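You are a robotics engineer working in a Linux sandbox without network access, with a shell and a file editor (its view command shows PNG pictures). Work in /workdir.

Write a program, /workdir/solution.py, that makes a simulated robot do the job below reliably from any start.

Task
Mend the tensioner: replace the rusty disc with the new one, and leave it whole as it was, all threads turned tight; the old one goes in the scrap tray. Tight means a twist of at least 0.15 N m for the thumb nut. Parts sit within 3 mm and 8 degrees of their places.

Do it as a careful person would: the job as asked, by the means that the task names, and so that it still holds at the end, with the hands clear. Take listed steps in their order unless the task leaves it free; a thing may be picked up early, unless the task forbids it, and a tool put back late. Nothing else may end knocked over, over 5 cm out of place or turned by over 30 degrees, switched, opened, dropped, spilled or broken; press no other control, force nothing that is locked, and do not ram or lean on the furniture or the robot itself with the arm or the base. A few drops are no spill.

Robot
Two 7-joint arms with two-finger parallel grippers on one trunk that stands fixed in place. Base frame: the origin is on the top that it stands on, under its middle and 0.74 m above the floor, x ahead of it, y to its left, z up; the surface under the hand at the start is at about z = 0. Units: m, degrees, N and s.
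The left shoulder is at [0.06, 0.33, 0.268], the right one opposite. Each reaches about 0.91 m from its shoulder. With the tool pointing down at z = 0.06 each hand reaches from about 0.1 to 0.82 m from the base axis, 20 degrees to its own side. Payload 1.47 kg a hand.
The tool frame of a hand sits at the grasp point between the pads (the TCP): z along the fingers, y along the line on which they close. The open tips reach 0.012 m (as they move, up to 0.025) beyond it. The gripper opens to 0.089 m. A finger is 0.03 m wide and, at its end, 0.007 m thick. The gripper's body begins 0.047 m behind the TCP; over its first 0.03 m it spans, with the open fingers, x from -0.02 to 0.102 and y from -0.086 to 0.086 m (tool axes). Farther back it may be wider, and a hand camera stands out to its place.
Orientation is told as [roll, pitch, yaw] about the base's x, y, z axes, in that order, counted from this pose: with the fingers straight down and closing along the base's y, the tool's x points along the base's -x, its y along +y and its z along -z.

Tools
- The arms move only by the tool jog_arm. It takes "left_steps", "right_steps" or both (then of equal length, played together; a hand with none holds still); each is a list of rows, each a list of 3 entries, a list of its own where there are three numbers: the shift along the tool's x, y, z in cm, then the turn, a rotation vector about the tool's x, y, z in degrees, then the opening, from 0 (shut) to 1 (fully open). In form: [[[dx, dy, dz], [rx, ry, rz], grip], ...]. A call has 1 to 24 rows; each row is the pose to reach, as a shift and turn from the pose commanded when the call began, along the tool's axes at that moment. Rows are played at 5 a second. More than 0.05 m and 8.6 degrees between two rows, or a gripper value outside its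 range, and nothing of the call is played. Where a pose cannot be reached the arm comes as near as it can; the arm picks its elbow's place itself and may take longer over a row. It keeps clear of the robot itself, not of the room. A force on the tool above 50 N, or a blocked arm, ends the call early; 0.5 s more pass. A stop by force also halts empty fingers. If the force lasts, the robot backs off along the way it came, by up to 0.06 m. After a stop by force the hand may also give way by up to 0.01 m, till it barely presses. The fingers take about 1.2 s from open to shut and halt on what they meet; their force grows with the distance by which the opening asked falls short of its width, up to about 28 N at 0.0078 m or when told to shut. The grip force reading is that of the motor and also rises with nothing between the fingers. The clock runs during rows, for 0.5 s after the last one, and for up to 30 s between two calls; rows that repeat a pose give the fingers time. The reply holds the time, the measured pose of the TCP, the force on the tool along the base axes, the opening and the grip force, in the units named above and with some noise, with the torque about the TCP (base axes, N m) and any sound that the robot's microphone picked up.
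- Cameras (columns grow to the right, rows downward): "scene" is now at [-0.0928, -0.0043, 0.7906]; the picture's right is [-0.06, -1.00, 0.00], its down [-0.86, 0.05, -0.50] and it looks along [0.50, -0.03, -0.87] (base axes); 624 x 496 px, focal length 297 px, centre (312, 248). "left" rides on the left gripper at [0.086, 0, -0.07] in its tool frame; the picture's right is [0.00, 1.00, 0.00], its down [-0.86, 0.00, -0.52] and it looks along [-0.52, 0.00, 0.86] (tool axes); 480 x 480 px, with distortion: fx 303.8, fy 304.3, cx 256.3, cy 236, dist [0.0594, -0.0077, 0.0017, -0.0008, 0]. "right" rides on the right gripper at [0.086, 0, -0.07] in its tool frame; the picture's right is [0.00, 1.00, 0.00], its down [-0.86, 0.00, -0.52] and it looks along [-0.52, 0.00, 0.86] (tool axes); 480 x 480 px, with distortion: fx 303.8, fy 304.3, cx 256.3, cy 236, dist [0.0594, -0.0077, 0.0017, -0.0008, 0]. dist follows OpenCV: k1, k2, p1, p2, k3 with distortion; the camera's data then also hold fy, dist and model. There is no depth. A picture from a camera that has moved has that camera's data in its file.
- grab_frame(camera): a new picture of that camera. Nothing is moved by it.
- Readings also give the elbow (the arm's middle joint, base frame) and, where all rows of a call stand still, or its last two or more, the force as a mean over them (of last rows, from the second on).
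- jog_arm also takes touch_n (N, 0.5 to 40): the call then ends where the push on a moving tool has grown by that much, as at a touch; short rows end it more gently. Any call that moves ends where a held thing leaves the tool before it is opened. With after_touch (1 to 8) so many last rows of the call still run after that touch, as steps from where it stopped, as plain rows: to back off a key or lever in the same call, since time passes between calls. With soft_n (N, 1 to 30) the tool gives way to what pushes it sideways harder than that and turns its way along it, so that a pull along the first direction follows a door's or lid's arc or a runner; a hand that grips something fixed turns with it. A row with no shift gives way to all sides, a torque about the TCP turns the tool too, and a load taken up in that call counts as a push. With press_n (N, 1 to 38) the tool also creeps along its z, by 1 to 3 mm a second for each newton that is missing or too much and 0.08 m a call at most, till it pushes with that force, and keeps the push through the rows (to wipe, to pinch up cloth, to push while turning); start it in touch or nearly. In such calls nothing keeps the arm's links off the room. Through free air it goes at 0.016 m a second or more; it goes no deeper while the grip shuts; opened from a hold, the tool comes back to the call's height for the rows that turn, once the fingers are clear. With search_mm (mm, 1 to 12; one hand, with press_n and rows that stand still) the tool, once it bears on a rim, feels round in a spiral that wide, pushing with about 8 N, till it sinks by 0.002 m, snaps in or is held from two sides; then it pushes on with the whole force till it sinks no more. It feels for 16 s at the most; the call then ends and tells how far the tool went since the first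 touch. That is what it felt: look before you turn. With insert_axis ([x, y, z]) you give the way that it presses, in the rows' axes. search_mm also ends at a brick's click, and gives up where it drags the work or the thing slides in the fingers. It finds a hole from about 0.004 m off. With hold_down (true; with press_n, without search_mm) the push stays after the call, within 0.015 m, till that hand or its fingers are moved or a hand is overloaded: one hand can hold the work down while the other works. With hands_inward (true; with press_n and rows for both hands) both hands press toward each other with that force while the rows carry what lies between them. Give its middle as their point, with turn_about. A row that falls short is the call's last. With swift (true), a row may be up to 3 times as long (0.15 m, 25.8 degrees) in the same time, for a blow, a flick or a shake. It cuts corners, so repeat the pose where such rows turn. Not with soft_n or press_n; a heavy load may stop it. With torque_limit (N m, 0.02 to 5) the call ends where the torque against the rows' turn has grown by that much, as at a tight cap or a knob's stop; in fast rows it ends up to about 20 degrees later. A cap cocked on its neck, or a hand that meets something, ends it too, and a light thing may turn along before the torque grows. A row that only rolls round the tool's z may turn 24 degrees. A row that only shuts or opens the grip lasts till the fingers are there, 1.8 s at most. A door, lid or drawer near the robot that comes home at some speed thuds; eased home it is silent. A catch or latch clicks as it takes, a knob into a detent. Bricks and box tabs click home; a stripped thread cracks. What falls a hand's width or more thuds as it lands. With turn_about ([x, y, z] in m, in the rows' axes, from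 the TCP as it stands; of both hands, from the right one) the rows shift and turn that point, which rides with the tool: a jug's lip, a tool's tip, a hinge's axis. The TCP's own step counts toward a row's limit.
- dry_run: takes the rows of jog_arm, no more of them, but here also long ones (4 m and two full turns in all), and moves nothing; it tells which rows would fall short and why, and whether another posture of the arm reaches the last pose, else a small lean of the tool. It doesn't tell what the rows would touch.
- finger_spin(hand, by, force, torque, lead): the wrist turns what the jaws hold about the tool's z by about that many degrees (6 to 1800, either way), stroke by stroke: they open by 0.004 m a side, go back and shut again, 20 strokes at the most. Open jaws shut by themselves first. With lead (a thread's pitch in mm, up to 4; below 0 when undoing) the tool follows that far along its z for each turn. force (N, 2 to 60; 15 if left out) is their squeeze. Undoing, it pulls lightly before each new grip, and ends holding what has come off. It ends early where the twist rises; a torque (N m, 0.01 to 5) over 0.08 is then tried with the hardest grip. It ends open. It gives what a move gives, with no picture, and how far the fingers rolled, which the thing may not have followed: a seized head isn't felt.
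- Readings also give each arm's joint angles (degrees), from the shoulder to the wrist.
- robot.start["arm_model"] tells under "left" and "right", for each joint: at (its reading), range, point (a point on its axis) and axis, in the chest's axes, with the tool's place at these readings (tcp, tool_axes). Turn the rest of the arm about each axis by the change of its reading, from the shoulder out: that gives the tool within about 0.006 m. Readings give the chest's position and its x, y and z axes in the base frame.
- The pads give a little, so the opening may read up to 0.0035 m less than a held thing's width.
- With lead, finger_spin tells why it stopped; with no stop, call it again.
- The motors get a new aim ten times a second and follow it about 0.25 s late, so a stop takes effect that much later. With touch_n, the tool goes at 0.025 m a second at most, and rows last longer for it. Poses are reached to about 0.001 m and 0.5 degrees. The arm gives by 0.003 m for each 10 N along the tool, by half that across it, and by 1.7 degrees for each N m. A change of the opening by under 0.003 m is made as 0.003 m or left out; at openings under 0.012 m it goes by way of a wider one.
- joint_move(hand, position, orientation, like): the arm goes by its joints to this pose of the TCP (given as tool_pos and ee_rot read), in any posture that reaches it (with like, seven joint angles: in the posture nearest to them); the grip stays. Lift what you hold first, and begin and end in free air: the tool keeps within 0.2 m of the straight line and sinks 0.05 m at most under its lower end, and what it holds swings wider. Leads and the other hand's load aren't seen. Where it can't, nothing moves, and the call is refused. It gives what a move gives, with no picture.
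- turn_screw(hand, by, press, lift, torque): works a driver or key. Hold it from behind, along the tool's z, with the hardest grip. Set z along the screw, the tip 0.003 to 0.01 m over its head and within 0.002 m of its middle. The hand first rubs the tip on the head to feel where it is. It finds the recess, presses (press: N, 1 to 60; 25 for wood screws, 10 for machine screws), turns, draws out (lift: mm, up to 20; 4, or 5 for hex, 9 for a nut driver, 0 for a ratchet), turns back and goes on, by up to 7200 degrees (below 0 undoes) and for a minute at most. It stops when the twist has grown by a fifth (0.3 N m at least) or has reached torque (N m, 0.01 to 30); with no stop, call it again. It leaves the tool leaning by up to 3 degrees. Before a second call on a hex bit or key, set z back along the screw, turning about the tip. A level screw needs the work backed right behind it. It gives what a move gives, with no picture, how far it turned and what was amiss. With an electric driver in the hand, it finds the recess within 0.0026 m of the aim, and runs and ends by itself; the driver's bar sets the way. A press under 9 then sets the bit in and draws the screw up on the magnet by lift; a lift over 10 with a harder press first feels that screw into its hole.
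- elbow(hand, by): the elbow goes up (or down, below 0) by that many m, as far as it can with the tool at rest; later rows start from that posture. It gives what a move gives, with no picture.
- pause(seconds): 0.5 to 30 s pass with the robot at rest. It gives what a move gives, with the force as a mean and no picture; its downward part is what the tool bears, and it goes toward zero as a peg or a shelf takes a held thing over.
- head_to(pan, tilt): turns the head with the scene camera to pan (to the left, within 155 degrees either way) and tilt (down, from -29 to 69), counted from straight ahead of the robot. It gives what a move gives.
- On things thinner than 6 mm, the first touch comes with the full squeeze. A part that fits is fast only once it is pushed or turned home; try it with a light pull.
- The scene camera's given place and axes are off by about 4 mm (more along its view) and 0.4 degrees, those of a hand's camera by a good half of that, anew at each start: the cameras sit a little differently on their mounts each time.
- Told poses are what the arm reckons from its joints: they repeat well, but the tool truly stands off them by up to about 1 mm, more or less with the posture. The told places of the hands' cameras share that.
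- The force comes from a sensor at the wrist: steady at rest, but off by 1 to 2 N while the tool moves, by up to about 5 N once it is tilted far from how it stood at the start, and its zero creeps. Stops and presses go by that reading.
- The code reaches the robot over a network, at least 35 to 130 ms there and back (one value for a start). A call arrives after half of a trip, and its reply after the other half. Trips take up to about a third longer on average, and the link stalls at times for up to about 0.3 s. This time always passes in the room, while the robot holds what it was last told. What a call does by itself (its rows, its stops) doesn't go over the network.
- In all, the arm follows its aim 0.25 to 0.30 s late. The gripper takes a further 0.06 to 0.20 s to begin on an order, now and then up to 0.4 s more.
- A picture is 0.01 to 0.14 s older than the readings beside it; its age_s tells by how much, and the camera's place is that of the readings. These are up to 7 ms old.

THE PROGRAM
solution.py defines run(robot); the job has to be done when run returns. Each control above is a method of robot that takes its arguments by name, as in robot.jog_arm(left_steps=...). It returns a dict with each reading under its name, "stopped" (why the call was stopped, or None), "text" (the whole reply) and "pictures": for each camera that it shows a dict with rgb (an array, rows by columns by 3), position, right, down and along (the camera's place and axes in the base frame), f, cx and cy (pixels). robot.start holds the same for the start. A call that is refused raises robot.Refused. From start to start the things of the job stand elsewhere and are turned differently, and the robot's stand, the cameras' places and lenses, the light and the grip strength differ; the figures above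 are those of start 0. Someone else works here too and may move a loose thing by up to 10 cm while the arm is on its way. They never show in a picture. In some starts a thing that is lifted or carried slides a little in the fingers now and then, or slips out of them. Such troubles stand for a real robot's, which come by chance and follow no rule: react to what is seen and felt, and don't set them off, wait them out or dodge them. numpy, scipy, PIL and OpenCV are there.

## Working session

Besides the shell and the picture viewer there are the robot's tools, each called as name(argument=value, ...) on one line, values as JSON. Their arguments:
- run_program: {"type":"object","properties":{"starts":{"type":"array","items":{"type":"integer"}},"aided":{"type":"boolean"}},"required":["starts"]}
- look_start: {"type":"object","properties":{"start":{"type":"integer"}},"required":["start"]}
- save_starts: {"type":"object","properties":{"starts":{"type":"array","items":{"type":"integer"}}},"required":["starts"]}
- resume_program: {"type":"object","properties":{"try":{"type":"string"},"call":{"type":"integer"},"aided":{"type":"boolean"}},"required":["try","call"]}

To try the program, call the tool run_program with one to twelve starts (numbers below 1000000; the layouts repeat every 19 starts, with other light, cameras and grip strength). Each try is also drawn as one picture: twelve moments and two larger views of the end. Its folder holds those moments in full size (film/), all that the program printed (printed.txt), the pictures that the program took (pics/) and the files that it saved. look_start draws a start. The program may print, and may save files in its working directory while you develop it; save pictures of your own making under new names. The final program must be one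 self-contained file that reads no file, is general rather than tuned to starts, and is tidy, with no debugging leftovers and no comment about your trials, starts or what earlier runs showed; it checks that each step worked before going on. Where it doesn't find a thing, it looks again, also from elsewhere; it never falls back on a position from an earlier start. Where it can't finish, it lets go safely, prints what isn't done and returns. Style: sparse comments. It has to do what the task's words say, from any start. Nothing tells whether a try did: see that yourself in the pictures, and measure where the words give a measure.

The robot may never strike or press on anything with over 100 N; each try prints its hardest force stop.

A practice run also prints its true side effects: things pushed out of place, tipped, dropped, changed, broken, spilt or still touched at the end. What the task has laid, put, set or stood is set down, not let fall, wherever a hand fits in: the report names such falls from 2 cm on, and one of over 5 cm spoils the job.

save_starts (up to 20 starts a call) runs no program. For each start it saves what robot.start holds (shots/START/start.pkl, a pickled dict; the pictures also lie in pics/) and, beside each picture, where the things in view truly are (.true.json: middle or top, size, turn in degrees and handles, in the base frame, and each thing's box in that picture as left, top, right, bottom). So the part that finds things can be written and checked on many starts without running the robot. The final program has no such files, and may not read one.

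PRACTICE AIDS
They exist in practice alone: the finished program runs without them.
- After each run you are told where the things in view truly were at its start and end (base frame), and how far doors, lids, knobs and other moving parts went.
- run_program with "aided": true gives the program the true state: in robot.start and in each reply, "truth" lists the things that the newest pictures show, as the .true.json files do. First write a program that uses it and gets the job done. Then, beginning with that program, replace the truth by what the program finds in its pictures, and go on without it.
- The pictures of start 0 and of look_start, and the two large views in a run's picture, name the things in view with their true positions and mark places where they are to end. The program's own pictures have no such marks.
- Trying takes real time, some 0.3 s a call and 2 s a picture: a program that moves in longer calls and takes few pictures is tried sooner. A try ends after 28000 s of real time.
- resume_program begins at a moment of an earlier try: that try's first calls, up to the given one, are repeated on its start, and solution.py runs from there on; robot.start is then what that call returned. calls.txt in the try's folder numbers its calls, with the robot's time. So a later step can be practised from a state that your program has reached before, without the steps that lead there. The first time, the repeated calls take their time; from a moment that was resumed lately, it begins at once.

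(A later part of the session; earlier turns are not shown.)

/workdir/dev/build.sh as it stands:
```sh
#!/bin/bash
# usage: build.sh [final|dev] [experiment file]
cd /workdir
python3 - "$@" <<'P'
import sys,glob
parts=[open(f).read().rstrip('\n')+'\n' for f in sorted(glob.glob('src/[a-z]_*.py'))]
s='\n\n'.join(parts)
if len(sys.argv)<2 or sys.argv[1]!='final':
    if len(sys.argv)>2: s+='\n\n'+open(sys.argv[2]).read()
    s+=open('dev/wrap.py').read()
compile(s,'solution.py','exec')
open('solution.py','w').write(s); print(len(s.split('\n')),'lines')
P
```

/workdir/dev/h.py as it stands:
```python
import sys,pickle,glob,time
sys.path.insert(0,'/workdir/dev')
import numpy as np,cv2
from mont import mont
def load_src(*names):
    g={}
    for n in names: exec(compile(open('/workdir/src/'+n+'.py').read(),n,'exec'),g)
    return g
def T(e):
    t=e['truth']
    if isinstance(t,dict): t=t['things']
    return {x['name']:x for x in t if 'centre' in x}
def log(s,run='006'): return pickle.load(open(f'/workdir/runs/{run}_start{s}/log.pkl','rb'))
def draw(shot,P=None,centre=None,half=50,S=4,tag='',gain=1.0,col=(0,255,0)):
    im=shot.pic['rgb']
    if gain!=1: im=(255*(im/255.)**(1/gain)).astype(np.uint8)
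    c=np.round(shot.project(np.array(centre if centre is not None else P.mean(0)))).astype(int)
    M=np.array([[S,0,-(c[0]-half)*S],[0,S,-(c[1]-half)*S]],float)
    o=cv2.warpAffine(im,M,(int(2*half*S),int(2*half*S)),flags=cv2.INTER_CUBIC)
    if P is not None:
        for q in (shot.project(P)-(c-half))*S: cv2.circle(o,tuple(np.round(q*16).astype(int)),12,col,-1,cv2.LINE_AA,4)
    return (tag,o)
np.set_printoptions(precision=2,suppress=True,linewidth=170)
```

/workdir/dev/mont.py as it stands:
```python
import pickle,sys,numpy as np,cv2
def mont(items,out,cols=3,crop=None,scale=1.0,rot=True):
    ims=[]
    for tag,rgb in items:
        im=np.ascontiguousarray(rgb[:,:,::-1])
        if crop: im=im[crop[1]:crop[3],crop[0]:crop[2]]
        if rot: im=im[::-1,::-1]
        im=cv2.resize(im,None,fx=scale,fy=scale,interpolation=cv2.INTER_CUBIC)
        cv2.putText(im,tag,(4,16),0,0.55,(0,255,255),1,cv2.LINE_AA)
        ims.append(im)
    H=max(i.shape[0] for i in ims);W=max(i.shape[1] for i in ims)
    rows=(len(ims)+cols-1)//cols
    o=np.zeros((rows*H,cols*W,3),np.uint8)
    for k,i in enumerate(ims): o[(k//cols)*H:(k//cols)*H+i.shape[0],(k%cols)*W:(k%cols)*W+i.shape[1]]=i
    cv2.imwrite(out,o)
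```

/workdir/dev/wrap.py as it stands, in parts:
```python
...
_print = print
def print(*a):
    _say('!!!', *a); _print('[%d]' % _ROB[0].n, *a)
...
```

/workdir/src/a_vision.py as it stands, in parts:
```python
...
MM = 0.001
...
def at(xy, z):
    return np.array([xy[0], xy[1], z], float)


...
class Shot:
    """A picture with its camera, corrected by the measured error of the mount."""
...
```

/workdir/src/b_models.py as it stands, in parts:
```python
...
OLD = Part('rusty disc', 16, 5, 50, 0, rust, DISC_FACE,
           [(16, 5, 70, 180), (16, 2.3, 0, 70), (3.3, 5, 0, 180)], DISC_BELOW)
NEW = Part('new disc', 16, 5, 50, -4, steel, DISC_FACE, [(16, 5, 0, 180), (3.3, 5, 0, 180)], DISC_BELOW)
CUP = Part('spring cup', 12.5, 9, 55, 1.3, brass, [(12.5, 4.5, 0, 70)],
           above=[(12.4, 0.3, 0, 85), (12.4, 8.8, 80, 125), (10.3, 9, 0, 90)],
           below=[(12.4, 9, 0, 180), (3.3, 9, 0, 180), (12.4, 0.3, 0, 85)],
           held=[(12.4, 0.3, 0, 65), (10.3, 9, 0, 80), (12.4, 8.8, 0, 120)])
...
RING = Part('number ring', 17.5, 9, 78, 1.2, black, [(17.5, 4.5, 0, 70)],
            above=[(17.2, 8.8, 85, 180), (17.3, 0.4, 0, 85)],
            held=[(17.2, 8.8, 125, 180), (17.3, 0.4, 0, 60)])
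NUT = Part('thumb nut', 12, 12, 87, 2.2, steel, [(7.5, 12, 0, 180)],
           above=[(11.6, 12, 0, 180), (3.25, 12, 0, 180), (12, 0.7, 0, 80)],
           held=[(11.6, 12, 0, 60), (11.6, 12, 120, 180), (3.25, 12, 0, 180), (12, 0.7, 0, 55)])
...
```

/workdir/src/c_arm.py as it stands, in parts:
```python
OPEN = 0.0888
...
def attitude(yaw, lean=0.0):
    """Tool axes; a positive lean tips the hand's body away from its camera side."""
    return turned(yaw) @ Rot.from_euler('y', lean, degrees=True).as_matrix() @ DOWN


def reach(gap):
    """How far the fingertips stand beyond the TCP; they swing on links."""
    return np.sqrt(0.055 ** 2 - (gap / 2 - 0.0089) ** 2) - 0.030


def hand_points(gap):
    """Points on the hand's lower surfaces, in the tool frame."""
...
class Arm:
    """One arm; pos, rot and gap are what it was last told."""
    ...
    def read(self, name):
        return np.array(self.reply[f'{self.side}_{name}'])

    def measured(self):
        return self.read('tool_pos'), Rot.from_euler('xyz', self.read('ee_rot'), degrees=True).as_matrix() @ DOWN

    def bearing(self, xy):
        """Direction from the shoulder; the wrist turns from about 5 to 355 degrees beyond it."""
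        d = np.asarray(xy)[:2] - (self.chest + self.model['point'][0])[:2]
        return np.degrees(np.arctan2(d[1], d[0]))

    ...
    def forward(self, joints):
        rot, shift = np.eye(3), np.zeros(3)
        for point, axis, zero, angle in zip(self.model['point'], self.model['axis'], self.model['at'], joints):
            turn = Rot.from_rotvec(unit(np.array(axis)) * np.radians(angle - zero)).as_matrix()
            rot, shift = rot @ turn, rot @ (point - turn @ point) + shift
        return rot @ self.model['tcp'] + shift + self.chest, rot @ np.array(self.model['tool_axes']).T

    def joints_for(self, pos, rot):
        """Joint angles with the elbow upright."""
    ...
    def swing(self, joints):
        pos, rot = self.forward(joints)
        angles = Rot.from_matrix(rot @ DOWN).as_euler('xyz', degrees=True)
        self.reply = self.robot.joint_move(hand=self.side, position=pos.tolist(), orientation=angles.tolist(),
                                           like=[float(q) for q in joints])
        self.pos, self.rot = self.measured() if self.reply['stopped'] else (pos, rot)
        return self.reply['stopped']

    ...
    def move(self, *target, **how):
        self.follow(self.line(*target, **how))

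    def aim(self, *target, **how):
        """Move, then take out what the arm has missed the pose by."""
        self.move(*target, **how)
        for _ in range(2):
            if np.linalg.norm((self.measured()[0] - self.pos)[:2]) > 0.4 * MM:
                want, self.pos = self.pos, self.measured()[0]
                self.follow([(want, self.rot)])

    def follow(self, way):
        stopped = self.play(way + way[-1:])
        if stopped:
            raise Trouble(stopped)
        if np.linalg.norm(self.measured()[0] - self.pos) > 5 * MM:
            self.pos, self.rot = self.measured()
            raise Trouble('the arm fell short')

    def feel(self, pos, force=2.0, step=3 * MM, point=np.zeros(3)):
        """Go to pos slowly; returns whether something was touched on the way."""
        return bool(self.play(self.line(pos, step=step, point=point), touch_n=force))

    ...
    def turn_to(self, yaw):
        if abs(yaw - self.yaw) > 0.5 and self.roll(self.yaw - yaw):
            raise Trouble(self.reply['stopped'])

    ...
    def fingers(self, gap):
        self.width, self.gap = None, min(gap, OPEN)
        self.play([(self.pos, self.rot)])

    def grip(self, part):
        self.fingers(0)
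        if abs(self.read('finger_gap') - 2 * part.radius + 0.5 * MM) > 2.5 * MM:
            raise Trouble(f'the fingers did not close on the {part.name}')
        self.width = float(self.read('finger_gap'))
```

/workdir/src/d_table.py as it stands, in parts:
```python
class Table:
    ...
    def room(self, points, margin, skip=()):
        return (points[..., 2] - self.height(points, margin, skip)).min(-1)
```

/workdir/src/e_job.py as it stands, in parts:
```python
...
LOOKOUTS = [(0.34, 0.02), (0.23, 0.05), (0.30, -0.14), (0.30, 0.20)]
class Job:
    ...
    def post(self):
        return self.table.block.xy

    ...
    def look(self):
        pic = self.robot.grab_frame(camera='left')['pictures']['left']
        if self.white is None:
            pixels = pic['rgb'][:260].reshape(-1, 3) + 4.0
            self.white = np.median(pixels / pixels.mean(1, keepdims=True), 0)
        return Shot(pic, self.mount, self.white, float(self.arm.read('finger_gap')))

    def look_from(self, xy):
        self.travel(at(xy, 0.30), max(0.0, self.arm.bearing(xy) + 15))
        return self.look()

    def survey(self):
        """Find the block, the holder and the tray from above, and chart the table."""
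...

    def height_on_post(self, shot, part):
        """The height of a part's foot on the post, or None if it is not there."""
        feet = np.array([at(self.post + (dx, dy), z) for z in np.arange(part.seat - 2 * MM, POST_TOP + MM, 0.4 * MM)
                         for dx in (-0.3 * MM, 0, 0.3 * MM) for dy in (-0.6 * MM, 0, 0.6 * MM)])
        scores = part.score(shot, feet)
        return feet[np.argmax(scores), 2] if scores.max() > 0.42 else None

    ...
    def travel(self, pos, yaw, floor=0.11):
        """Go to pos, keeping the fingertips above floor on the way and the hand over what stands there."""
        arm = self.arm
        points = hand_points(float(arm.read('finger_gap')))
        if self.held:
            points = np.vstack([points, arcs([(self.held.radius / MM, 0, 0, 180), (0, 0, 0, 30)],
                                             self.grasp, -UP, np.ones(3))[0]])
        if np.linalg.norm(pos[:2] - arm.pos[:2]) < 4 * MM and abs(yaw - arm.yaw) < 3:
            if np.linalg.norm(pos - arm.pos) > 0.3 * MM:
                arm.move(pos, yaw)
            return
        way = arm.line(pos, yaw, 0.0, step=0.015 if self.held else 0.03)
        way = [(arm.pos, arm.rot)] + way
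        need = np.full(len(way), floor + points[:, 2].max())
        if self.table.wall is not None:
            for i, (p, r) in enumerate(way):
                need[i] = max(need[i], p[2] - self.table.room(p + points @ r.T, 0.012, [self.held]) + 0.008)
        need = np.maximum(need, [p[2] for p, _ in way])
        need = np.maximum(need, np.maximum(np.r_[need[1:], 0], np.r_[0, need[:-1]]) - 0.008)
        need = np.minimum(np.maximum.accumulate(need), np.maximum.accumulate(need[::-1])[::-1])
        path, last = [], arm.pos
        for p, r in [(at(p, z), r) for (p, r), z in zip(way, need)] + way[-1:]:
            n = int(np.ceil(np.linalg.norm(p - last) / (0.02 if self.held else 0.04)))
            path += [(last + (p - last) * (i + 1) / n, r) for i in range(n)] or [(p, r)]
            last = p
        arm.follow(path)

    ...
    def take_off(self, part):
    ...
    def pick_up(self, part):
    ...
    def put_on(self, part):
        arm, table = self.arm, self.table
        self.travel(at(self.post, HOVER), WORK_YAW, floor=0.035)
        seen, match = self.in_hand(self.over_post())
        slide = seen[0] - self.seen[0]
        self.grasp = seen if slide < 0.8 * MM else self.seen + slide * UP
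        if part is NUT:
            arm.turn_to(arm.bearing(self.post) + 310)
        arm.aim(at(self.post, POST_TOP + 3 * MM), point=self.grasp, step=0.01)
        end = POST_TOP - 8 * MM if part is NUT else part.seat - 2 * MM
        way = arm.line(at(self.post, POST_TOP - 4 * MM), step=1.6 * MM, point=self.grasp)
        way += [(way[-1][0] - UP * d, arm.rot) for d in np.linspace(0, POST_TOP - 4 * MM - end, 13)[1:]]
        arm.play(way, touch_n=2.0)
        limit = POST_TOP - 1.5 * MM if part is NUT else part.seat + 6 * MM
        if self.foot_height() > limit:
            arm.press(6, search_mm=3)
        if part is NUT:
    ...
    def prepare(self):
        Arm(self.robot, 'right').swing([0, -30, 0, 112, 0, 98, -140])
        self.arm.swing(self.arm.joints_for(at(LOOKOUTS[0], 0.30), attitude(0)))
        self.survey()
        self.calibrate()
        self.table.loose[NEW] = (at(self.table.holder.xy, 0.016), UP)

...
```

View /workdir/v/a.png

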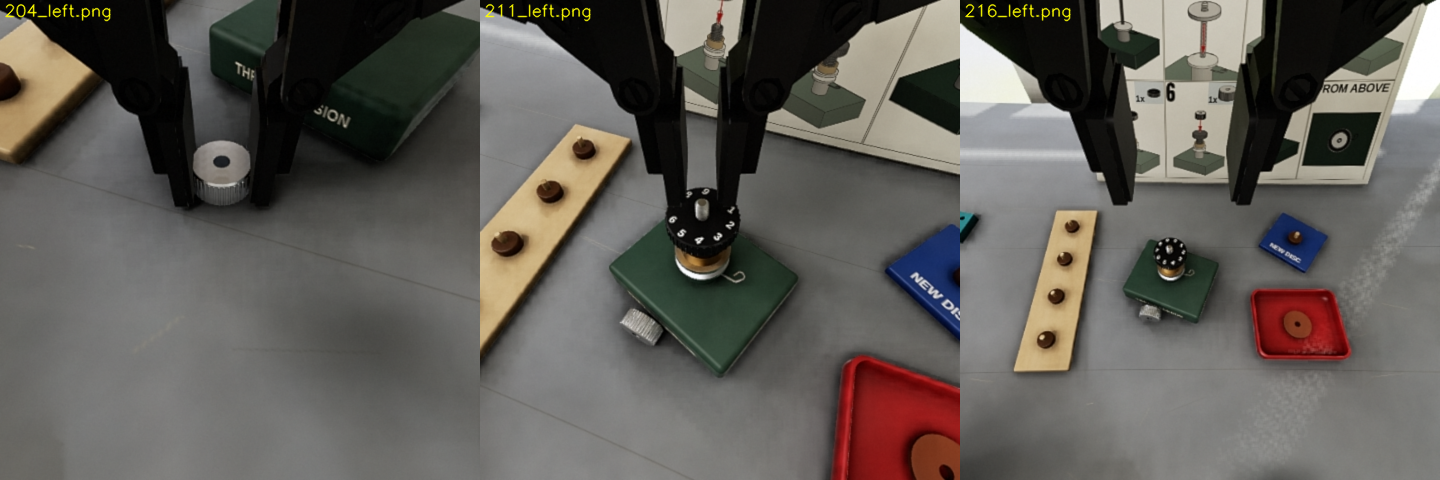

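```bash
cd /workdir && python3 - <<'P'
s=open('src/c_arm.py').read()
a=s.index("    def aim("); b=s.index("    def follow(")
s=s[:a]+s[b:]
s=s.replace('''        self.fingers(0)
''','''        self.fingers(2 * part.radius - 0.0105)
''')
open('src/c_arm.py','w').write(s)
s=open('src/e_job.py').read()
s=s.replace("arm.aim(","arm.move(")
s=s.replace('''    def height_on_post(''','''    def circle(self, xy):
        """Close views of a place from four sides."""
        arm, low = self.arm, self.arm.bearing(xy)
        arm.fingers(OPEN)
        yaws = low + np.array([35, 125, 215, 305])
        stands = [np.array(xy[:2]) + 0.02 * attitude(yaw)[:2, 0] for yaw in yaws]
        z = 0.012 - min(self.table.room(at(xy, 0) + hand_points(OPEN) @ attitude(yaw).T, 0.035)
                        for yaw in range(0, 360, 20))
        shots = []
        for stand, yaw in zip(stands, yaws):
            if shots:
                arm.turn_to(yaw)
            self.travel(at(stand, max(z, 0.06)), yaw, floor=0.03)
            shots.append(self.look())
        return shots

    def height_on_post(''')
open('src/e_job.py','w').write(s)
P
cat > dev/x_drop.py <<'P'
def experiment(robot):
    job = Job(robot); arm, table = job.arm, job.table
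    rng = np.random.default_rng(int(abs(robot.start['left_tool_pos'][0]) * 1e4))
    job.prepare()
    data = dict(before=[job.look_from(xy).pic for xy in LOOKOUTS], mount=job.mount, white=job.white)
    for part in (NUT, RING, CUP, OLD, NEW):
        job.pick_up(part) if part is NEW else job.take_off(part)
        a = rng.uniform(0, 6.28); r = rng.uniform(0.04, 0.12)
        xy = job.post + r * np.array([np.cos(a), np.sin(a)]); xy[0] = np.clip(xy[0], 0.19, table.wall - 0.08)
        if np.linalg.norm(xy - job.post) < 0.035: xy[1] = job.post[1] - 0.06
        yaw = arm.bearing(xy) + rng.uniform(120, 240)
        job.travel(at(xy, 0.14), yaw)
        arm.move(at(xy, 0.14), yaw, rng.uniform(25, 65))
        arm.fingers(0.06); job.held = None
        arm.move(at(xy, 0.16), yaw, 0)
    arm.fingers(OPEN)
    data['after'] = [job.look_from(xy).pic for xy in LOOKOUTS]
    truth = dict(robot.T); data['truth'] = truth; data['close'] = {}
    for name, x in truth.items():
        if any(k in name for k in ('nut', 'ring', 'cup', 'disc')) and 'holder' not in name:
            c = np.array(x['centre'])
            _print(name, np.round(c * 1000), x['tilt'])
            if 0.12 < c[0] < table.wall - 0.02 and abs(c[1]) < 0.35 and c[2] > 0:
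                try: data['close'][name] = [s.pic for s in job.circle(c[:2] + rng.normal(0, 0.004, 2))]
                except Trouble: pass
    data['truth'] = dict(robot.T)
    data['table'] = dict(slabs=[(s.xy, s.yaw) for s in (table.block, table.holder, table.tray)], clear=table.clear, free=table.free, wall=table.wall)
    _pickle.dump(data, open('drop.pkl', 'wb'))
P
dev/build.sh dev dev/x_drop.py
```

```text
1110 lines
```

run_program(starts=[30,31,32,33,34,35], aided=true)

```text
start 30: the program ran to its end; ended at 202 s after 111 calls; force stops 0; side effects: tn worn was dropped, not set down; picture: runs/011_start30/film.png
truly, at the start (base frame, m): tensioner block middle [0.264, 0.07, 0.048], turned -59.0 degrees; new disc middle [0.325, -0.084, 0.019], turned -100.0 degrees; spring cup middle [0.264, 0.07, 0.059], turned -59.0 degrees; number ring middle [0.264, 0.07, 0.082], turned -59.0 degrees; thumb nut middle [0.264, 0.07, 0.093], turned -59.0 degrees; rusty disc middle [0.264, 0.07, 0.053], turned -59.0 degrees; scrap tray top [0.198, -0.083, 0.004], turned -90.0 degrees; tensioner leaflet middle [0.513, 0.095, 0.133], turned -88.0 degrees; spare disc holder middle [0.325, -0.084, 0.013], turned -100.0 degrees; short frame clamp middle [0.338, 0.362, 0.007], turned -102.0 degrees; parts board middle [0.258, 0.207, 0.013], turned 0.0 degrees; scrap tray middle [0.198, -0.083, 0.009], turned -90.0 degrees; long frame clamp middle [0.198, 0.362, 0.007], turned -2.0 degrees; patchwork strip middle [0.353, 0.537, 0.027], turned -90.0 degrees
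truly, at the end (base frame, m): tensioner block middle [0.264, 0.07, 0.048], turned -59.0 degrees; new disc middle [0.325, -0.084, 0.019], turned -100.0 degrees; spring cup middle [0.341, 0.096, 0.005], turned 16.0 degrees; tension spring middle [0.307, 0.11, 0.01], turned -45.0 degrees; number ring middle [0.215, -0.108, 0.009], turned -6.0 degrees; thumb nut middle [0.346, 0.16, 0.011], turned 112.0 degrees; rusty disc middle [0.188, 0.183, 0.011], turned 56.0 degrees; scrap tray top [0.198, -0.083, 0.004], turned -90.0 degrees; spare disc holder middle [0.325, -0.084, 0.013], turned -100.0 degrees; scrap tray middle [0.198, -0.083, 0.009], turned -90.0 degrees; tensioner leaflet middle [0.513, 0.095, 0.133], turned -88.0 degrees; parts board middle [0.258, 0.208, 0.013], turned 0.0 degrees; short frame clamp middle [0.338, 0.362, 0.007], turned -102.0 degrees
[111] T: Trouble the arm fell short
Traceback (most recent call last):
  File "solution.py", line 1103, in run
    (globals().get('experiment') or _run)(_ROB[0])
    ~~~~~~~~~~~~~~~~~~~~~~~~~~~~~~~~~~~~~^^^^^^^^^
  File "solution.py", line 1009, in experiment
    job.pick_up(part) if part is NEW else job.take_off(part)
    ~~~~~~~~~~~^^^^^^
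  File "solution.py", line 850, in pick_up
    self.travel(at(foot, max(foot[2] + part.height, 0.026) + 0.032), yaw)
    ~~~~~~~~~~~^^^^^^^^^^^^^^^^^^^^^^^^^^^^^^^^^^^^^^^^^^^^^^^^^^^^^^^^^^
  File "solution.py", line 695, in travel
    arm.follow(path)
    ~~~~~~~~~~^^^^^^
  File "solution.py", line 440, in follow
    raise Trouble('the arm fell short')
<run_path>.Trouble: the arm fell short

END 201.6 False tight False scrapped False

start 31: the program ran to its end; ended at 206 s after 111 calls; force stops 0; side effects: tn spring on the floor; tn worn was dropped, not set down; picture: runs/011_start31/film.png
truly, at the start (base frame, m): tensioner block middle [0.302, 0.101, 0.048], turned -95.0 degrees; new disc middle [0.303, -0.096, 0.019], turned -115.0 degrees; spring cup middle [0.302, 0.101, 0.059], turned -95.0 degrees; number ring middle [0.302, 0.101, 0.082], turned -95.0 degrees; thumb nut middle [0.302, 0.101, 0.093], turned -95.0 degrees; rusty disc middle [0.302, 0.101, 0.053], turned -95.0 degrees; scrap tray top [0.198, -0.033, 0.004], turned -90.0 degrees; tensioner leaflet middle [0.493, 0.022, 0.133], turned -89.0 degrees; short frame clamp middle [0.338, 0.412, 0.007], turned -102.0 degrees; patchwork strip middle [0.353, 0.587, 0.027], turned -90.0 degrees; spare disc holder middle [0.303, -0.096, 0.013], turned -115.0 degrees; scrap tray middle [0.198, -0.033, 0.009], turned -90.0 degrees; parts board middle [0.258, 0.257, 0.013], turned 0.0 degrees
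truly, at the end (base frame, m): 
[111] T: Trouble the arm fell short
Traceback (most recent call last):
  File "solution.py", line 1103, in run
    (globals().get('experiment') or _run)(_ROB[0])
    ~~~~~~~~~~~~~~~~~~~~~~~~~~~~~~~~~~~~~^^^^^^^^^
  File "solution.py", line 1009, in experiment
    job.pick_up(part) if part is NEW else job.take_off(part)
    ~~~~~~~~~~~^^^^^^
  File "solution.py", line 850, in pick_up
    self.travel(at(foot, max(foot[2] + part.height, 0.026) + 0.032), yaw)
    ~~~~~~~~~~~^^^^^^^^^^^^^^^^^^^^^^^^^^^^^^^^^^^^^^^^^^^^^^^^^^^^^^^^^^
  File "solution.py", line 695, in travel
    arm.follow(path)
    ~~~~~~~~~~^^^^^^
  File "solution.py", line 440, in follow
    raise Trouble('the arm fell short')
<run_path>.Trouble: the arm fell short

END 206.2 False tight False scrapped False

start 32: the program ran to its end; ended at 138 s after 74 calls; force stops 0; side effects: none; picture: runs/011_start32/film.png
truly, at the start (base frame, m): tensioner block middle [0.222, 0.125, 0.048], turned -148.0 degrees; new disc middle [0.33, -0.054, 0.019], turned -102.0 degrees; number ring middle [0.222, 0.125, 0.082], turned -148.0 degrees; thumb nut middle [0.222, 0.125, 0.093], turned -148.0 degrees; scrap tray top [0.198, -0.033, 0.004], turned -90.0 degrees; tensioner leaflet middle [0.501, 0.181, 0.133], turned -92.0 degrees; short frame clamp middle [0.338, 0.412, 0.007], turned -102.0 degrees; spare disc holder middle [0.33, -0.054, 0.013], turned -102.0 degrees; patchwork strip middle [0.353, 0.587, 0.027], turned -90.0 degrees; scrap tray middle [0.198, -0.033, 0.009], turned -90.0 degrees; parts board middle [0.258, 0.257, 0.013], turned 0.0 degrees; border frame middle [0.213, 0.587, 0.018], turned -90.0 degrees
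truly, at the end (base frame, m): tensioner block middle [0.222, 0.125, 0.048], turned -148.0 degrees; new disc middle [0.33, -0.054, 0.019], turned -102.0 degrees; spring cup middle [0.222, 0.125, 0.06], turned -148.0 degrees; number ring middle [0.222, 0.125, 0.083], turned -148.0 degrees; thumb nut middle [0.246, 0.051, 0.011], turned -128.0 degrees; rusty disc middle [0.222, 0.125, 0.053], turned -148.0 degrees; scrap tray top [0.198, -0.033, 0.004], turned -90.0 degrees; scrap tray middle [0.198, -0.033, 0.009], turned -90.0 degrees; parts board middle [0.258, 0.257, 0.013], turned 0.0 degrees; spare disc holder middle [0.33, -0.054, 0.013], turned -102.0 degrees; tensioner leaflet middle [0.501, 0.181, 0.133], turned -92.0 degrees; long frame clamp middle [0.198, 0.412, 0.007], turned -2.0 degrees; short frame clamp middle [0.338, 0.412, 0.007], turned -102.0 degrees
[74] T: Trouble the arm fell short
Traceback (most recent call last):
  File "solution.py", line 1103, in run
    (globals().get('experiment') or _run)(_ROB[0])
    ~~~~~~~~~~~~~~~~~~~~~~~~~~~~~~~~~~~~~^^^^^^^^^
  File "solution.py", line 1017, in experiment
    arm.move(at(xy, 0.16), yaw, 0)
    ~~~~~~~~^^^^^^^^^^^^^^^^^^^^^^
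  File "solution.py", line 432, in move
    self.follow(self.line(*target, **how))
    ~~~~~~~~~~~^^^^^^^^^^^^^^^^^^^^^^^^^^^
  File "solution.py", line 440, in follow
    raise Trouble('the arm fell short')
<run_path>.Trouble: the arm fell short

END 137.8 False tight False scrapped False

start 33: the program ran to its end; ended at 354 s after 205 calls; force stops 0; side effects: tn worn was dropped, not set down; picture: runs/011_start33/film.png
truly, at the start (base frame, m): tensioner block middle [0.374, 0.084, 0.048], turned -125.0 degrees; new disc middle [0.346, -0.149, 0.019], turned -97.0 degrees; spring cup middle [0.374, 0.084, 0.059], turned -125.0 degrees; tension spring middle [0.374, 0.084, 0.068], turned -125.0 degrees; number ring middle [0.374, 0.084, 0.082], turned -125.0 degrees; thumb nut middle [0.374, 0.084, 0.093], turned -125.0 degrees; rusty disc middle [0.374, 0.084, 0.053], turned -125.0 degrees; scrap tray top [0.248, -0.083, 0.004], turned -90.0 degrees; tensioner leaflet middle [0.564, 0.076, 0.133], turned -94.0 degrees; spare disc holder middle [0.346, -0.149, 0.013], turned -97.0 degrees; parts board middle [0.308, 0.207, 0.013], turned 0.0 degrees; short frame clamp middle [0.388, 0.362, 0.007], turned -102.0 degrees; scrap tray middle [0.248, -0.083, 0.009], turned -90.0 degrees; long frame clamp middle [0.248, 0.362, 0.007], turned -2.0 degrees; patchwork strip middle [0.403, 0.537, 0.027], turned -90.0 degrees; border frame middle [0.263, 0.537, 0.018], turned -90.0 degrees
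truly, at the end (base frame, m): 
new disc [ 346. -149.   19.] 0
spring cup [374.  84.  60.] 0
tension spring [374.  84.  68.] 0
number ring [374.  84.  83.] 0
thumb nut [ 435. -113.   11.] 90
rusty disc [374.  84.  53.] 0
END 354.2 False tight False scrapped False

start 34: the program ran to its end; ended at 145 s after 78 calls; force stops 0; side effects: none; picture: runs/011_start34/film.png
truly, at the start (base frame, m): tensioner block middle [0.313, 0.125, 0.048], turned -112.0 degrees; new disc middle [0.415, -0.009, 0.019], turned -61.0 degrees; spring cup middle [0.313, 0.125, 0.059], turned -112.0 degrees; number ring middle [0.313, 0.125, 0.082], turned -112.0 degrees; thumb nut middle [0.313, 0.125, 0.093], turned -112.0 degrees; rusty disc middle [0.313, 0.125, 0.053], turned -112.0 degrees; scrap tray top [0.298, -0.033, 0.004], turned -90.0 degrees; short frame clamp middle [0.438, 0.412, 0.007], turned -102.0 degrees; long frame clamp middle [0.298, 0.412, 0.007], turned -2.0 degrees; parts board middle [0.358, 0.257, 0.013], turned 0.0 degrees; patchwork strip middle [0.453, 0.587, 0.027], turned -90.0 degrees; spare disc holder middle [0.415, -0.009, 0.013], turned -61.0 degrees; tensioner leaflet middle [0.599, 0.143, 0.133], turned -88.0 degrees; scrap tray middle [0.298, -0.033, 0.009], turned -90.0 degrees; border frame middle [0.313, 0.587, 0.018], turned -90.0 degrees
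truly, at the end (base frame, m): 
[78] T: Trouble the arm fell short
Traceback (most recent call last):
  File "solution.py", line 1103, in run
    (globals().get('experiment') or _run)(_ROB[0])
    ~~~~~~~~~~~~~~~~~~~~~~~~~~~~~~~~~~~~~^^^^^^^^^
  File "solution.py", line 1009, in experiment
    job.pick_up(part) if part is NEW else job.take_off(part)
                                          ~~~~~~~~~~~~^^^^^^
  File "solution.py", line 748, in take_off
    z = self.height_on_post(self.over_post(), part)
                            ~~~~~~~~~~~~~~^^
  File "solution.py", line 628, in over_post
    self.travel(at(self.post, HOVER), WORK_YAW)
    ~~~~~~~~~~~^^^^^^^^^^^^^^^^^^^^^^^^^^^^^^^^
  File "solution.py", line 695, in travel
    arm.follow(path)
    ~~~~~~~~~~^^^^^^
  File "solution.py", line 440, in follow
    raise Trouble('the arm fell short')
<run_path>.Trouble: the arm fell short

END 145.1 False tight False scrapped False

start 35: the program ran to its end; ended at 314 s after 189 calls; force stops 0; side effects: tn worn was dropped, not set down; picture: runs/011_start35/film.png
truly, at the start (base frame, m): tensioner block middle [0.352, 0.051, 0.048], turned -64.0 degrees; new disc middle [0.373, -0.117, 0.019], turned -90.0 degrees; spring cup middle [0.352, 0.051, 0.059], turned -64.0 degrees; number ring middle [0.352, 0.051, 0.082], turned -64.0 degrees; thumb nut middle [0.352, 0.051, 0.093], turned -64.0 degrees; rusty disc middle [0.352, 0.051, 0.053], turned -64.0 degrees; scrap tray top [0.248, -0.083, 0.004], turned -90.0 degrees; tensioner leaflet middle [0.545, 0.106, 0.133], turned -93.0 degrees; short frame clamp middle [0.388, 0.362, 0.007], turned -102.0 degrees; parts board middle [0.308, 0.207, 0.013], turned 0.0 degrees;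 spare disc holder middle [0.373, -0.117, 0.013], turned -90.0 degrees; long frame clamp middle [0.248, 0.362, 0.007], turned -2.0 degrees; scrap tray middle [0.248, -0.083, 0.009], turned -90.0 degrees; patchwork strip middle [0.403, 0.537, 0.027], turned -90.0 degrees; border frame middle [0.263, 0.537, 0.018], turned -90.0 degrees
truly, at the end (base frame, m): tensioner block middle [0.352, 0.051, 0.048], turned -64.0 degrees; new disc middle [0.38, -0.055, 0.003], turned 48.0 degrees; spring cup middle [0.311, 0.13, 0.012], turned 30.0 degrees; tension spring middle [0.305, 0.14, 0.008], turned 13.0 degrees; number ring middle [0.439, 0.166, 0.018], turned -160.0 degrees; thumb nut middle [0.418, -0.088, 0.006], turned -174.0 degrees; rusty disc middle [0.411, -0.05, 0.003], turned -10.0 degrees; scrap tray top [0.248, -0.083, 0.004], turned -90.0 degrees; parts board middle [0.308, 0.207, 0.013], turned 0.0 degrees; long frame clamp middle [0.248, 0.362, 0.007], turned -2.0 degrees; short frame clamp middle [0.388, 0.362, 0.007], turned -102.0 degrees; tensioner leaflet middle [0.546, 0.107, 0.133], turned -93.0 degrees; scrap tray middle [0.248, -0.083, 0.009], turned -90.0 degrees; spare disc holder middle [0.371, -0.119, 0.013], turned -88.0 degrees; border frame middle [0.263, 0.537, 0.018], turned -90.0 degrees; patchwork strip middle [0.403, 0.537, 0.027], turned -90.0 degrees
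new disc [380. -55.   3.] 0
spring cup [311. 130.  12.] 132
number ring [439. 166.  18.] 90
thumb nut [418. -88.   6.] 180
rusty disc [411. -50.   3.] 180
tension spring [305. 140.   8.] 90
END 314.0 False tight False scrapped False
```

```bash
cd /workdir && short(){ sed -E 's/  +/ /g; s/ F \[[^]]*\] T [-0-9.]+//' | cut -c1-260; }; for s in 30 32 34; do echo == $s; grep -E "^ *[0-9]+ +[0-9]" runs/011_start$s/trace.txt | tail -6 | short; done; echo == 33; grep -E "^ *[0-9]+ +[0-9]" runs/011_start33/trace.txt | sed -n '52,60p;92,104p' | short
```

```text
== 30
106 191.1 travel<experiment [258.1 146.2 140. ] [2.1, -1.1, 88.9] g 0.0308 q3 -62 q7 0 e[ 0.1 -0.8 0. ]
107 193.5 experiment [258.4 146.2 140. ] [3.0, 49.9, 91.1] g 0.0308 q3 -96 q7 -42 e[ 0.4 -0.8 0. ]
108 194.8 fingers<experiment [258.5 146.2 140. ] [3.0, 49.8, 91.1] g 0.06 q3 -96 q7 -42 e[ 0.5 -0.8 0. ]
109 197.2 experiment [259.1 145.5 160.4] [2.2, -1.0, 89.0] g 0.06 q3 -56 q7 -6 e[ 1.1 -1.5 0.4]
110 198.2 fingers<pick_up<experiment [259.1 145.6 160.3] [2.2, -0.9, 89.0] g 0.046 q3 -56 q7 -6 e[ 1.1 -1.4 0.3]
111 201.6 travel<pick_up<experiment [323. -83.1 51.1] [1.8, 1.7, 20.1] g 0.046 q3 -100 q7 -60 e[-3. 0.9 -6.9]
== 32
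 69 123.6 unscrew<take_off<experiment [222.9 125.3 134.8] [0.2, 0.0, -101.7] g 0.0224 q3 57 q7 87 e[ 0.2 0. -0.2]
 70 126.2 roll<turn_to<unscrew [223.1 125.2 135.2] [0.0, -0.2, 20.1] g 0.0224 q3 17 q7 -118 e[ 0.4 -0.1 0.2]
 71 130.3 travel<experiment [190.2 104.8 140.1] [-0.2, 0.0, 115.0] g 0.0224 q3 40 q7 -31 e[ 0.2 -0.2 0.1]
 72 133.9 experiment [190.6 104. 141.3] [-0.1, 27.2, 115.2] g 0.0224 q3 -66 q7 37 left hand out of reach, approached as far as the arm can: row 5 (row 5: joint 2, 4 at its end (1 is at the shoulder); short by 0.002 m and 7.0 degrees) e[ 0.6 -1. 1.3]
 73 135.3 fingers<experiment [190.6 104.1 141.2] [-0.1, 27.2, 115.2] g 0.0595 q3 -67 q7 37 e[ 0.6 -0.9 1.2]
 74 137.8 experiment [194.7 95. 159.2] [0.0, -27.6, 115.3] g 0.06 q3 -73 q7 48 e[ 4.7 -10. -0.8]
== 34
 73 134.3 experiment [251.5 113.4 140.1] [0.1, 39.5, 157.2] g 0.0223 q3 -48 q7 91 left hand out of reach, approached as far as the arm can: row 7 (row 7: joint 4 at its end (1 is at the shoulder); short by 0.001 m and 8.0 degrees) e[-0.6 -1.9 0.1]
 74 135.7 fingers<experiment [252.6 113.7 140. ] [0.0, 39.5, 157.2] g 0.06 q3 -48 q7 91 e[ 0.5 -1.6 0. ]
 75 138.0 experiment [255.1 112.8 160.1] [0.0, -8.6, 157.2] g 0.06 q3 -64 q7 67 e[ 3. -2.5 0.1]
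 76 139.2 fingers<take_off<experiment [255.1 112.9 160.1] [0.0, -8.5, 157.2] g 0.0488 q3 -64 q7 67 e[ 3. -2.4 0.1]
 77 143.8 travel<over_post<take_off [309.8 123.9 128.9] [6.5, 5.2, 27.2] g 0.0488 q3 -71 q7 -58 e[-0.9 -0.9 -7.4]
 78 145.1 travel<over_post<take_off [312.8 124.9 127.6] [5.9, 6.0, 20.4] g 0.0488 q3 -71 q7 -65 e[-1. -0.4 -7.4]
== 33
 64 111.2 fingers<unscrew<take_off [374.4 85.2 120.7] [0.0, -0.1, -87.8] g 0.032 q3 24 q7 127 e[0.8 0.1 0.6]
 65 114.2 roll<turn_to<unscrew [373.5 84.9 120.5] [-0.1, 0.0, 1.9] g 0.032 q3 12 q7 -141 e[-0.1 -0.2 0.4]
 66 115.7 fingers<grip<unscrew [373.5 84.4 120.6] [-0.1, 0.0, 1.9] g 0.024 q3 12 q7 -141 e[-0.1 -0.7 0.5]
 67 118.8 roll<unscrew<take_off [373.3 84.5 120.7] [0.0, 0.0, -88.0] g 0.024 q3 24 q7 127 e[-0.3 -0.6 -0.2]
 68 120.0 feel<unscrew<take_off [373.1 85.8 124.4] [-0.1, 0.0, -88.0] g 0.0237 q3 24 q7 127 e[-0.5 0.7 -0.5]
 69 121.1 unscrew<take_off<experiment [373.4 85.2 134.7] [-0.1, 0.0, -88.1] g 0.0237 q3 24 q7 127 e[-0.2 0.1 -0.3]
 70 124.0 roll<turn_to<unscrew [373.8 85. 134.3] [-0.2, 0.1, 20.0] g 0.0237 q3 9 q7 -123 e[ 0.2 -0.1 -0.7]
 71 128.7 travel<experiment [373.9 27.7 139.4] [0.1, 0.0, 151.7] g 0.0237 q3 17 q7 15 e[-0. 0.2 0.1]
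 72 130.3 travel<experiment [374.1 18.2 139.9] [0.2, 0.0, 172.3] g 0.0237 q3 17 q7 37 e[ 0.1 -0.2 -0.1]
107 200.0 fingers<grip<close_on [373.8 85.3 74.2] [0.0, -0.1, 20.0] g 0.0317 q3 -53 q7 -125 e[-0.1 0.2 -0.3]
108 201.3 feel<take_off<experiment [374. 85.4 81. ] [0.1, -0.1, 20.0] g 0.0317 q3 -53 q7 -124 e[0.1 0.3 0.5]
109 203.0 take_off<experiment [373.7 85.1 128.3] [0.1, -0.1, 20.0] g 0.0317 q3 -56 q7 -113 e[-0.2 -0. 0.1]
110 206.5 travel<experiment [374.1 -9.3 139.6] [0.1, 0.3, 93.3] g 0.0317 q3 -52 q7 -46 e[ 0.1 0.4 -0.4]
111 208.2 experiment [373.9 -9.5 139.7] [0.1, 25.4, 93.6] g 0.0317 q3 -54 q7 -71 e[-0.1 0.2 -0.3]
112 209.4 fingers<experiment [373.9 -9.6 139.7] [0.1, 25.4, 93.6] g 0.0595 q3 -54 q7 -71 heard: thud e[-0.1 0.1 -0.3]
113 211.1 experiment [373.3 -9.6 160.4] [-0.1, -0.1, 93.4] g 0.0595 q3 -47 q7 -42 e[-0.7 0.1 0.4]
114 212.4 fingers<pick_up<experiment [373.4 -9.6 160.4] [-0.1, -0.1, 93.4] g 0.0454 q3 -47 q7 -42 e[-0.6 0.1 0.4]
115 216.1 travel<pick_up<experiment [ 343.5 -151.6 57.4] [0.0, 0.0, 20.1] g 0.0454 q3 -26 q7 -113 e[-0.5 0.4 -0.6]
117 218.7 travel<pick_up<experiment [ 345.6 -148.1 57.3] [-0.1, 0.0, 40.2] g 0.0454 q3 -29 q7 -95 e[ 0.1 0.5 -0.7]
119 220.0 pick_up<experiment [ 345.4 -148.2 57.6] [-0.1, 0.1, 40.1] g 0.0454 q3 -29 q7 -95 e[-0.5 0.2 -0.4]
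120 221.7 feel<close_on<pick_up [ 346.1 -148.2 36.3] [-0.1, 0.0, 40.2] g 0.0454 q3 -28 q7 -96 e[ 0.2 0.2 -0.2]
121 223.2 fingers<grip<close_on [ 346. -148.2 36.4] [-0.1, 0.1, 40.1] g 0.0314 q3 -28 q7 -96 e[ 0.1 0.2 -0.1]
```

```bash
cd /workdir && cat > dev/ik.py <<'P'
from h import *
g=load_src('a_vision','b_models','c_arm'); globals().update(g)
class R: pass
r=R(); r.start=pickle.load(open('/workdir/shots/0/start.pkl','rb'))
arm=Arm(r,'left')
lim=np.array(arm.model['range']).T
def ik(pos,rot,q0):
    def m(q):
        p,r=arm.forward(q); return np.r_[(p-pos)*10,Rot.from_matrix(r.T@rot).as_rotvec(),q[2]*0.001]
    s=least_squares(m,q0); return s.x,s.cost
for d in (0.28,0.35,0.42,0.5,0.58):
    b=-50; pos=np.array([0.06+d*np.cos(np.radians(b)),0.33+d*np.sin(np.radians(b)),0.03])
    print('d',d)
    for rel in (30,60,90,135,180,225,270,330):
        q=arm.joints_for(pos,attitude(b+20))
        for y in np.linspace(20,rel,8): q,_=ik(pos,attitude(b+y),q)
        out=[]
        for sgn,top in((-1,35),(1,70)):
            qq=q; ok=0;last=q
            for l in range(5,top+1,5):
                qq,c=ik(pos,attitude(b+rel,sgn*l),qq)
                if c>1e-3 or (qq<lim[0]+6).any() or (qq>lim[1]-6).any(): break
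                ok=l;last=qq
            out.append('%3d %s'%(sgn*ok,np.round(last).astype(int)))
        print('  rel',rel,' | '.join(out))
P
cd dev && python3 ik.py
```

```text
d 0.28
  rel 30 -35 [  53  -11    0  171 -119   21  -31] |  35 [  41   13    0  139   14   62 -169]
  rel 60 -35 [ 66  -7   0 167 -76  35 -34] |  70 [  23   36    0  122   31   88 -168]
  rel 90 -35 [ 70   1   0 157 -48  46 -29] |  65 [  14   24    0  142   50   74 -168]
  rel 135 -35 [ 63  11   0 142 -21  59 -16] |  50 [  22   -3    0  171   97   47 -164]
  rel 180 -35 [ 50  15   0 136   0  64   0] |   5 [ 50 -11   0 172   0  15   0]
  rel 225 -35 [ 37  11   0 142  21  59  16] |  50 [ 78  -3   0 171 -97  47 164]
  rel 270 -35 [ 30   1   0 157  48  46  29] |  65 [ 86  24   0 142 -50  74 168]
  rel 330 -35 [ 47 -11   0 171 119  21  31] |  35 [ 59  13   0 139 -14  62 169]
d 0.35
  rel 30 -35 [  52    1    0  158 -118   20  -34] |  55 [  39   39    0  105   16   90 -169]
  rel 60 -35 [ 62   4   0 155 -76  34 -38] |  70 [  26   44    0  107   34   94 -163]
  rel 90 -35 [ 66  11   0 144 -48  48 -33] |  70 [  18   34    0  128   54   81 -164]
  rel 135 -35 [ 61  21   0 128 -21  63 -19] |  55 [  26    9    0  159  102   51 -165]
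  rel 180 -35 [ 50  25   0 121   0  70   0] |  50 [ 50  39   0 173   0 -82   0]
  rel 225 -35 [ 39  21   0 128  21  63  19] |  55 [  74    9    0  159 -102   51  165]
  rel 270 -35 [ 34  11   0 144  48  48  33] |  70 [ 82  34   0 128 -54  81 164]
  rel 330 -35 [ 48   1   0 158 118  20  34] |  55 [ 61  39   0 105 -16  90 169]
d 0.42
  rel 30 -35 [  51   10    0  146 -112   18  -41] |  70 [  38   65    0   64   20  118 -164]
  rel 60 -35 [ 60  13   0 142 -73  34 -44] |  70 [  29   53    0   90   37  100 -157]
  rel 90 -35 [ 64  20   0 131 -47  50 -39] |  70 [  22   40    0  115   57   83 -158]
  rel 135 -35 [ 60  30   0 112 -21  69 -22] |  65 [  25   21    0  147  105   61 -168]
  rel 180 -35 [ 50  35   0 103   0  77   0] |  60 [ 50  47   0 159   0 -86   0]
  rel 225 -35 [ 40  30   0 112  21  69  22] |  65 [  75   21    0  147 -105   62  168]
  rel 270 -35 [ 36  20   0 131  47  50  39] |  70 [ 78  40   0 115 -57  83 158]
  rel 330 -35 [ 49  10   0 146 112  18  41] |  70 [ 62  65   0  64 -20 118 164]
d 0.5
  rel 30 -35 [  50   20    0  132 -101   17  -53] |  60 [  39   85    1   23   21  128 -155]
  rel 60 -35 [ 59  23   0 127 -67  35 -53] |  70 [  30   67    0   62   40  110 -148]
  rel 90 -35 [ 62  30   0 114 -44  54 -45] |  70 [  26   49    0   98   59   86 -150]
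  rel 135 -35 [ 59  43   0  89 -20  78 -26] |  70 [  29   31    0  133  108   64 -164]
  rel 180 -35 [50 50  0 77  0 89  0] |  70 [ 50  55   0 142   0 -87   0]
  rel 225 -35 [41 43  0 89 20 78 26] |  70 [  71   31    0  133 -108   64  164]
  rel 270 -35 [ 38  30   0 114  44  54  45] |  70 [ 74  49   0  98 -59  86 150]
  rel 330 -35 [ 50  20   0 132 101  17  53] |  60 [ 61  85  -1  23 -21 128 155]
d 0.58
  rel 30 -35 [ 50  30   0 118 -86  17 -69] |  40 [  42   80    2   23   14  112 -155]
  rel 60 -35 [ 58  33   0 111 -60  38 -63] |  60 [  32   86    4   22   38  114 -133]
  rel 90 -35 [ 61  42   0  94 -41  59 -53] |  70 [  28   61    0   76   61   89 -140]
  rel 135 -35 [ 58  61   0  57 -20  91 -32] |  70 [  33   39    0  118  108   61 -157]
  rel 180 -35 [ 50  79   0  23   0 111   0] |  70 [ 50  56   0 129   0 -74   0]
  rel 225 -35 [42 61  0 57 20 91 32] |  70 [  67   39    0  118 -108   61  157]
  rel 270 -35 [39 42  0 94 41 59 53] |  70 [ 72  61   0  76 -61  89 140]
  rel 330 -35 [ 50  30   0 118  86  17  69] |  40 [ 58  80  -2  23 -14 112 155]
```

```bash
cd /workdir && cat > dev/v1.py <<'P'
from h import *
g=load_src('a_vision','b_models'); globals().update(g)
items=[]
for s in (35,):
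    D=pickle.load(open(f'/workdir/runs/011_start{s}/drop.pkl','rb'))
    for n,pics in D['close'].items():
        for k,p in enumerate(pics):
            sh=Shot(p,D['mount'],D['white'])
            items.append(draw(sh,centre=D['truth'][n]['centre'],half=45,S=2.6,tag=n[-6:]+' t%d'%D['truth'][n]['tilt']))
items=[items[r*4+c] for c in range(4) for r in range(len(items)//4)]
mont(items,'/workdir/v/a.png',cols=len(items)//4)
P
cd dev && python3 v1.py
```

```text
(no output)
```

View /workdir/v/a.png

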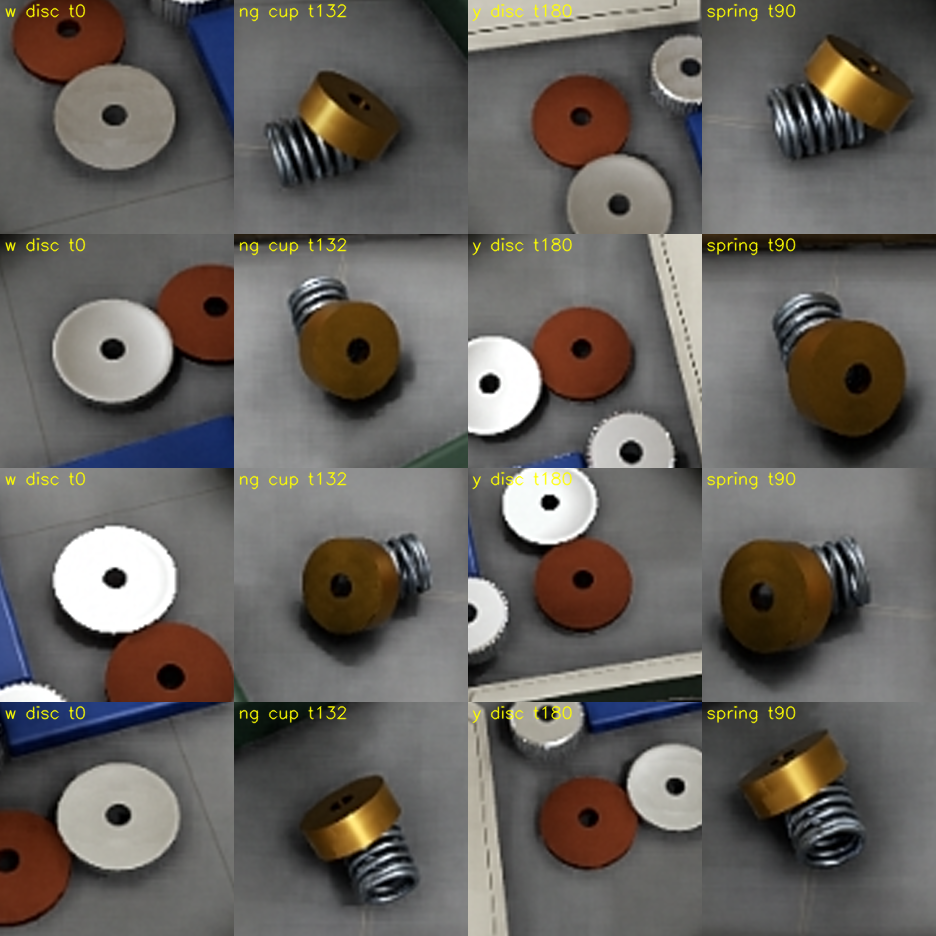

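```bash
cd /workdir && cat > dev/x_lean.py <<'P'
def experiment(robot):
    job = Job(robot); arm, table = job.arm, job.table
    Arm(robot, 'right').swing([0, -30, 0, 112, 0, 98, -140])
    arm.swing(arm.joints_for(at(LOOKOUTS[0], 0.30), attitude(0)))
    job.survey()
    xy = np.array([0.22, -0.13]) if table.tray.xy[1] > -0.05 else np.array([0.3, -0.22])
    arm.fingers(0.032)
    for rel, leans in ((90, (0, -15, -30, -36, -42, 45, 60, 66, 72, 78)),):
        yaw = arm.bearing(xy) + rel
        job.travel(at(xy, 0.12), yaw)
        for lean in leans:
            try:
                arm.move(at(xy, 0.09), yaw, lean)
                arm.move(at(xy, 0.055))
                arm.feel(at(xy, 0.005), step=2 * MM)
                p, r = arm.measured()
                model = p + hand_points(0.032) @ r.T
                _print(lean, 'z', round(p[2] * 1000, 1), 'tipcorner', round((p[2] - reach(0.032) * np.cos(np.radians(lean)) - 0.015 * abs(np.sin(np.radians(lean)))) * 1000, 1),
                       'model', round(model[:, 2].min() * 1000, 1), (arm.reply['stopped'] or '')[15:90], arm.read('joint angles').round(), arm.read('torque'))
                if lean in (-36, 66): job.look(); robot.grab_frame(camera='scene')
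                arm.move(at(xy, 0.09))
            except Trouble: pass
P
dev/build.sh dev dev/x_lean.py
```

```text
1104 lines
```

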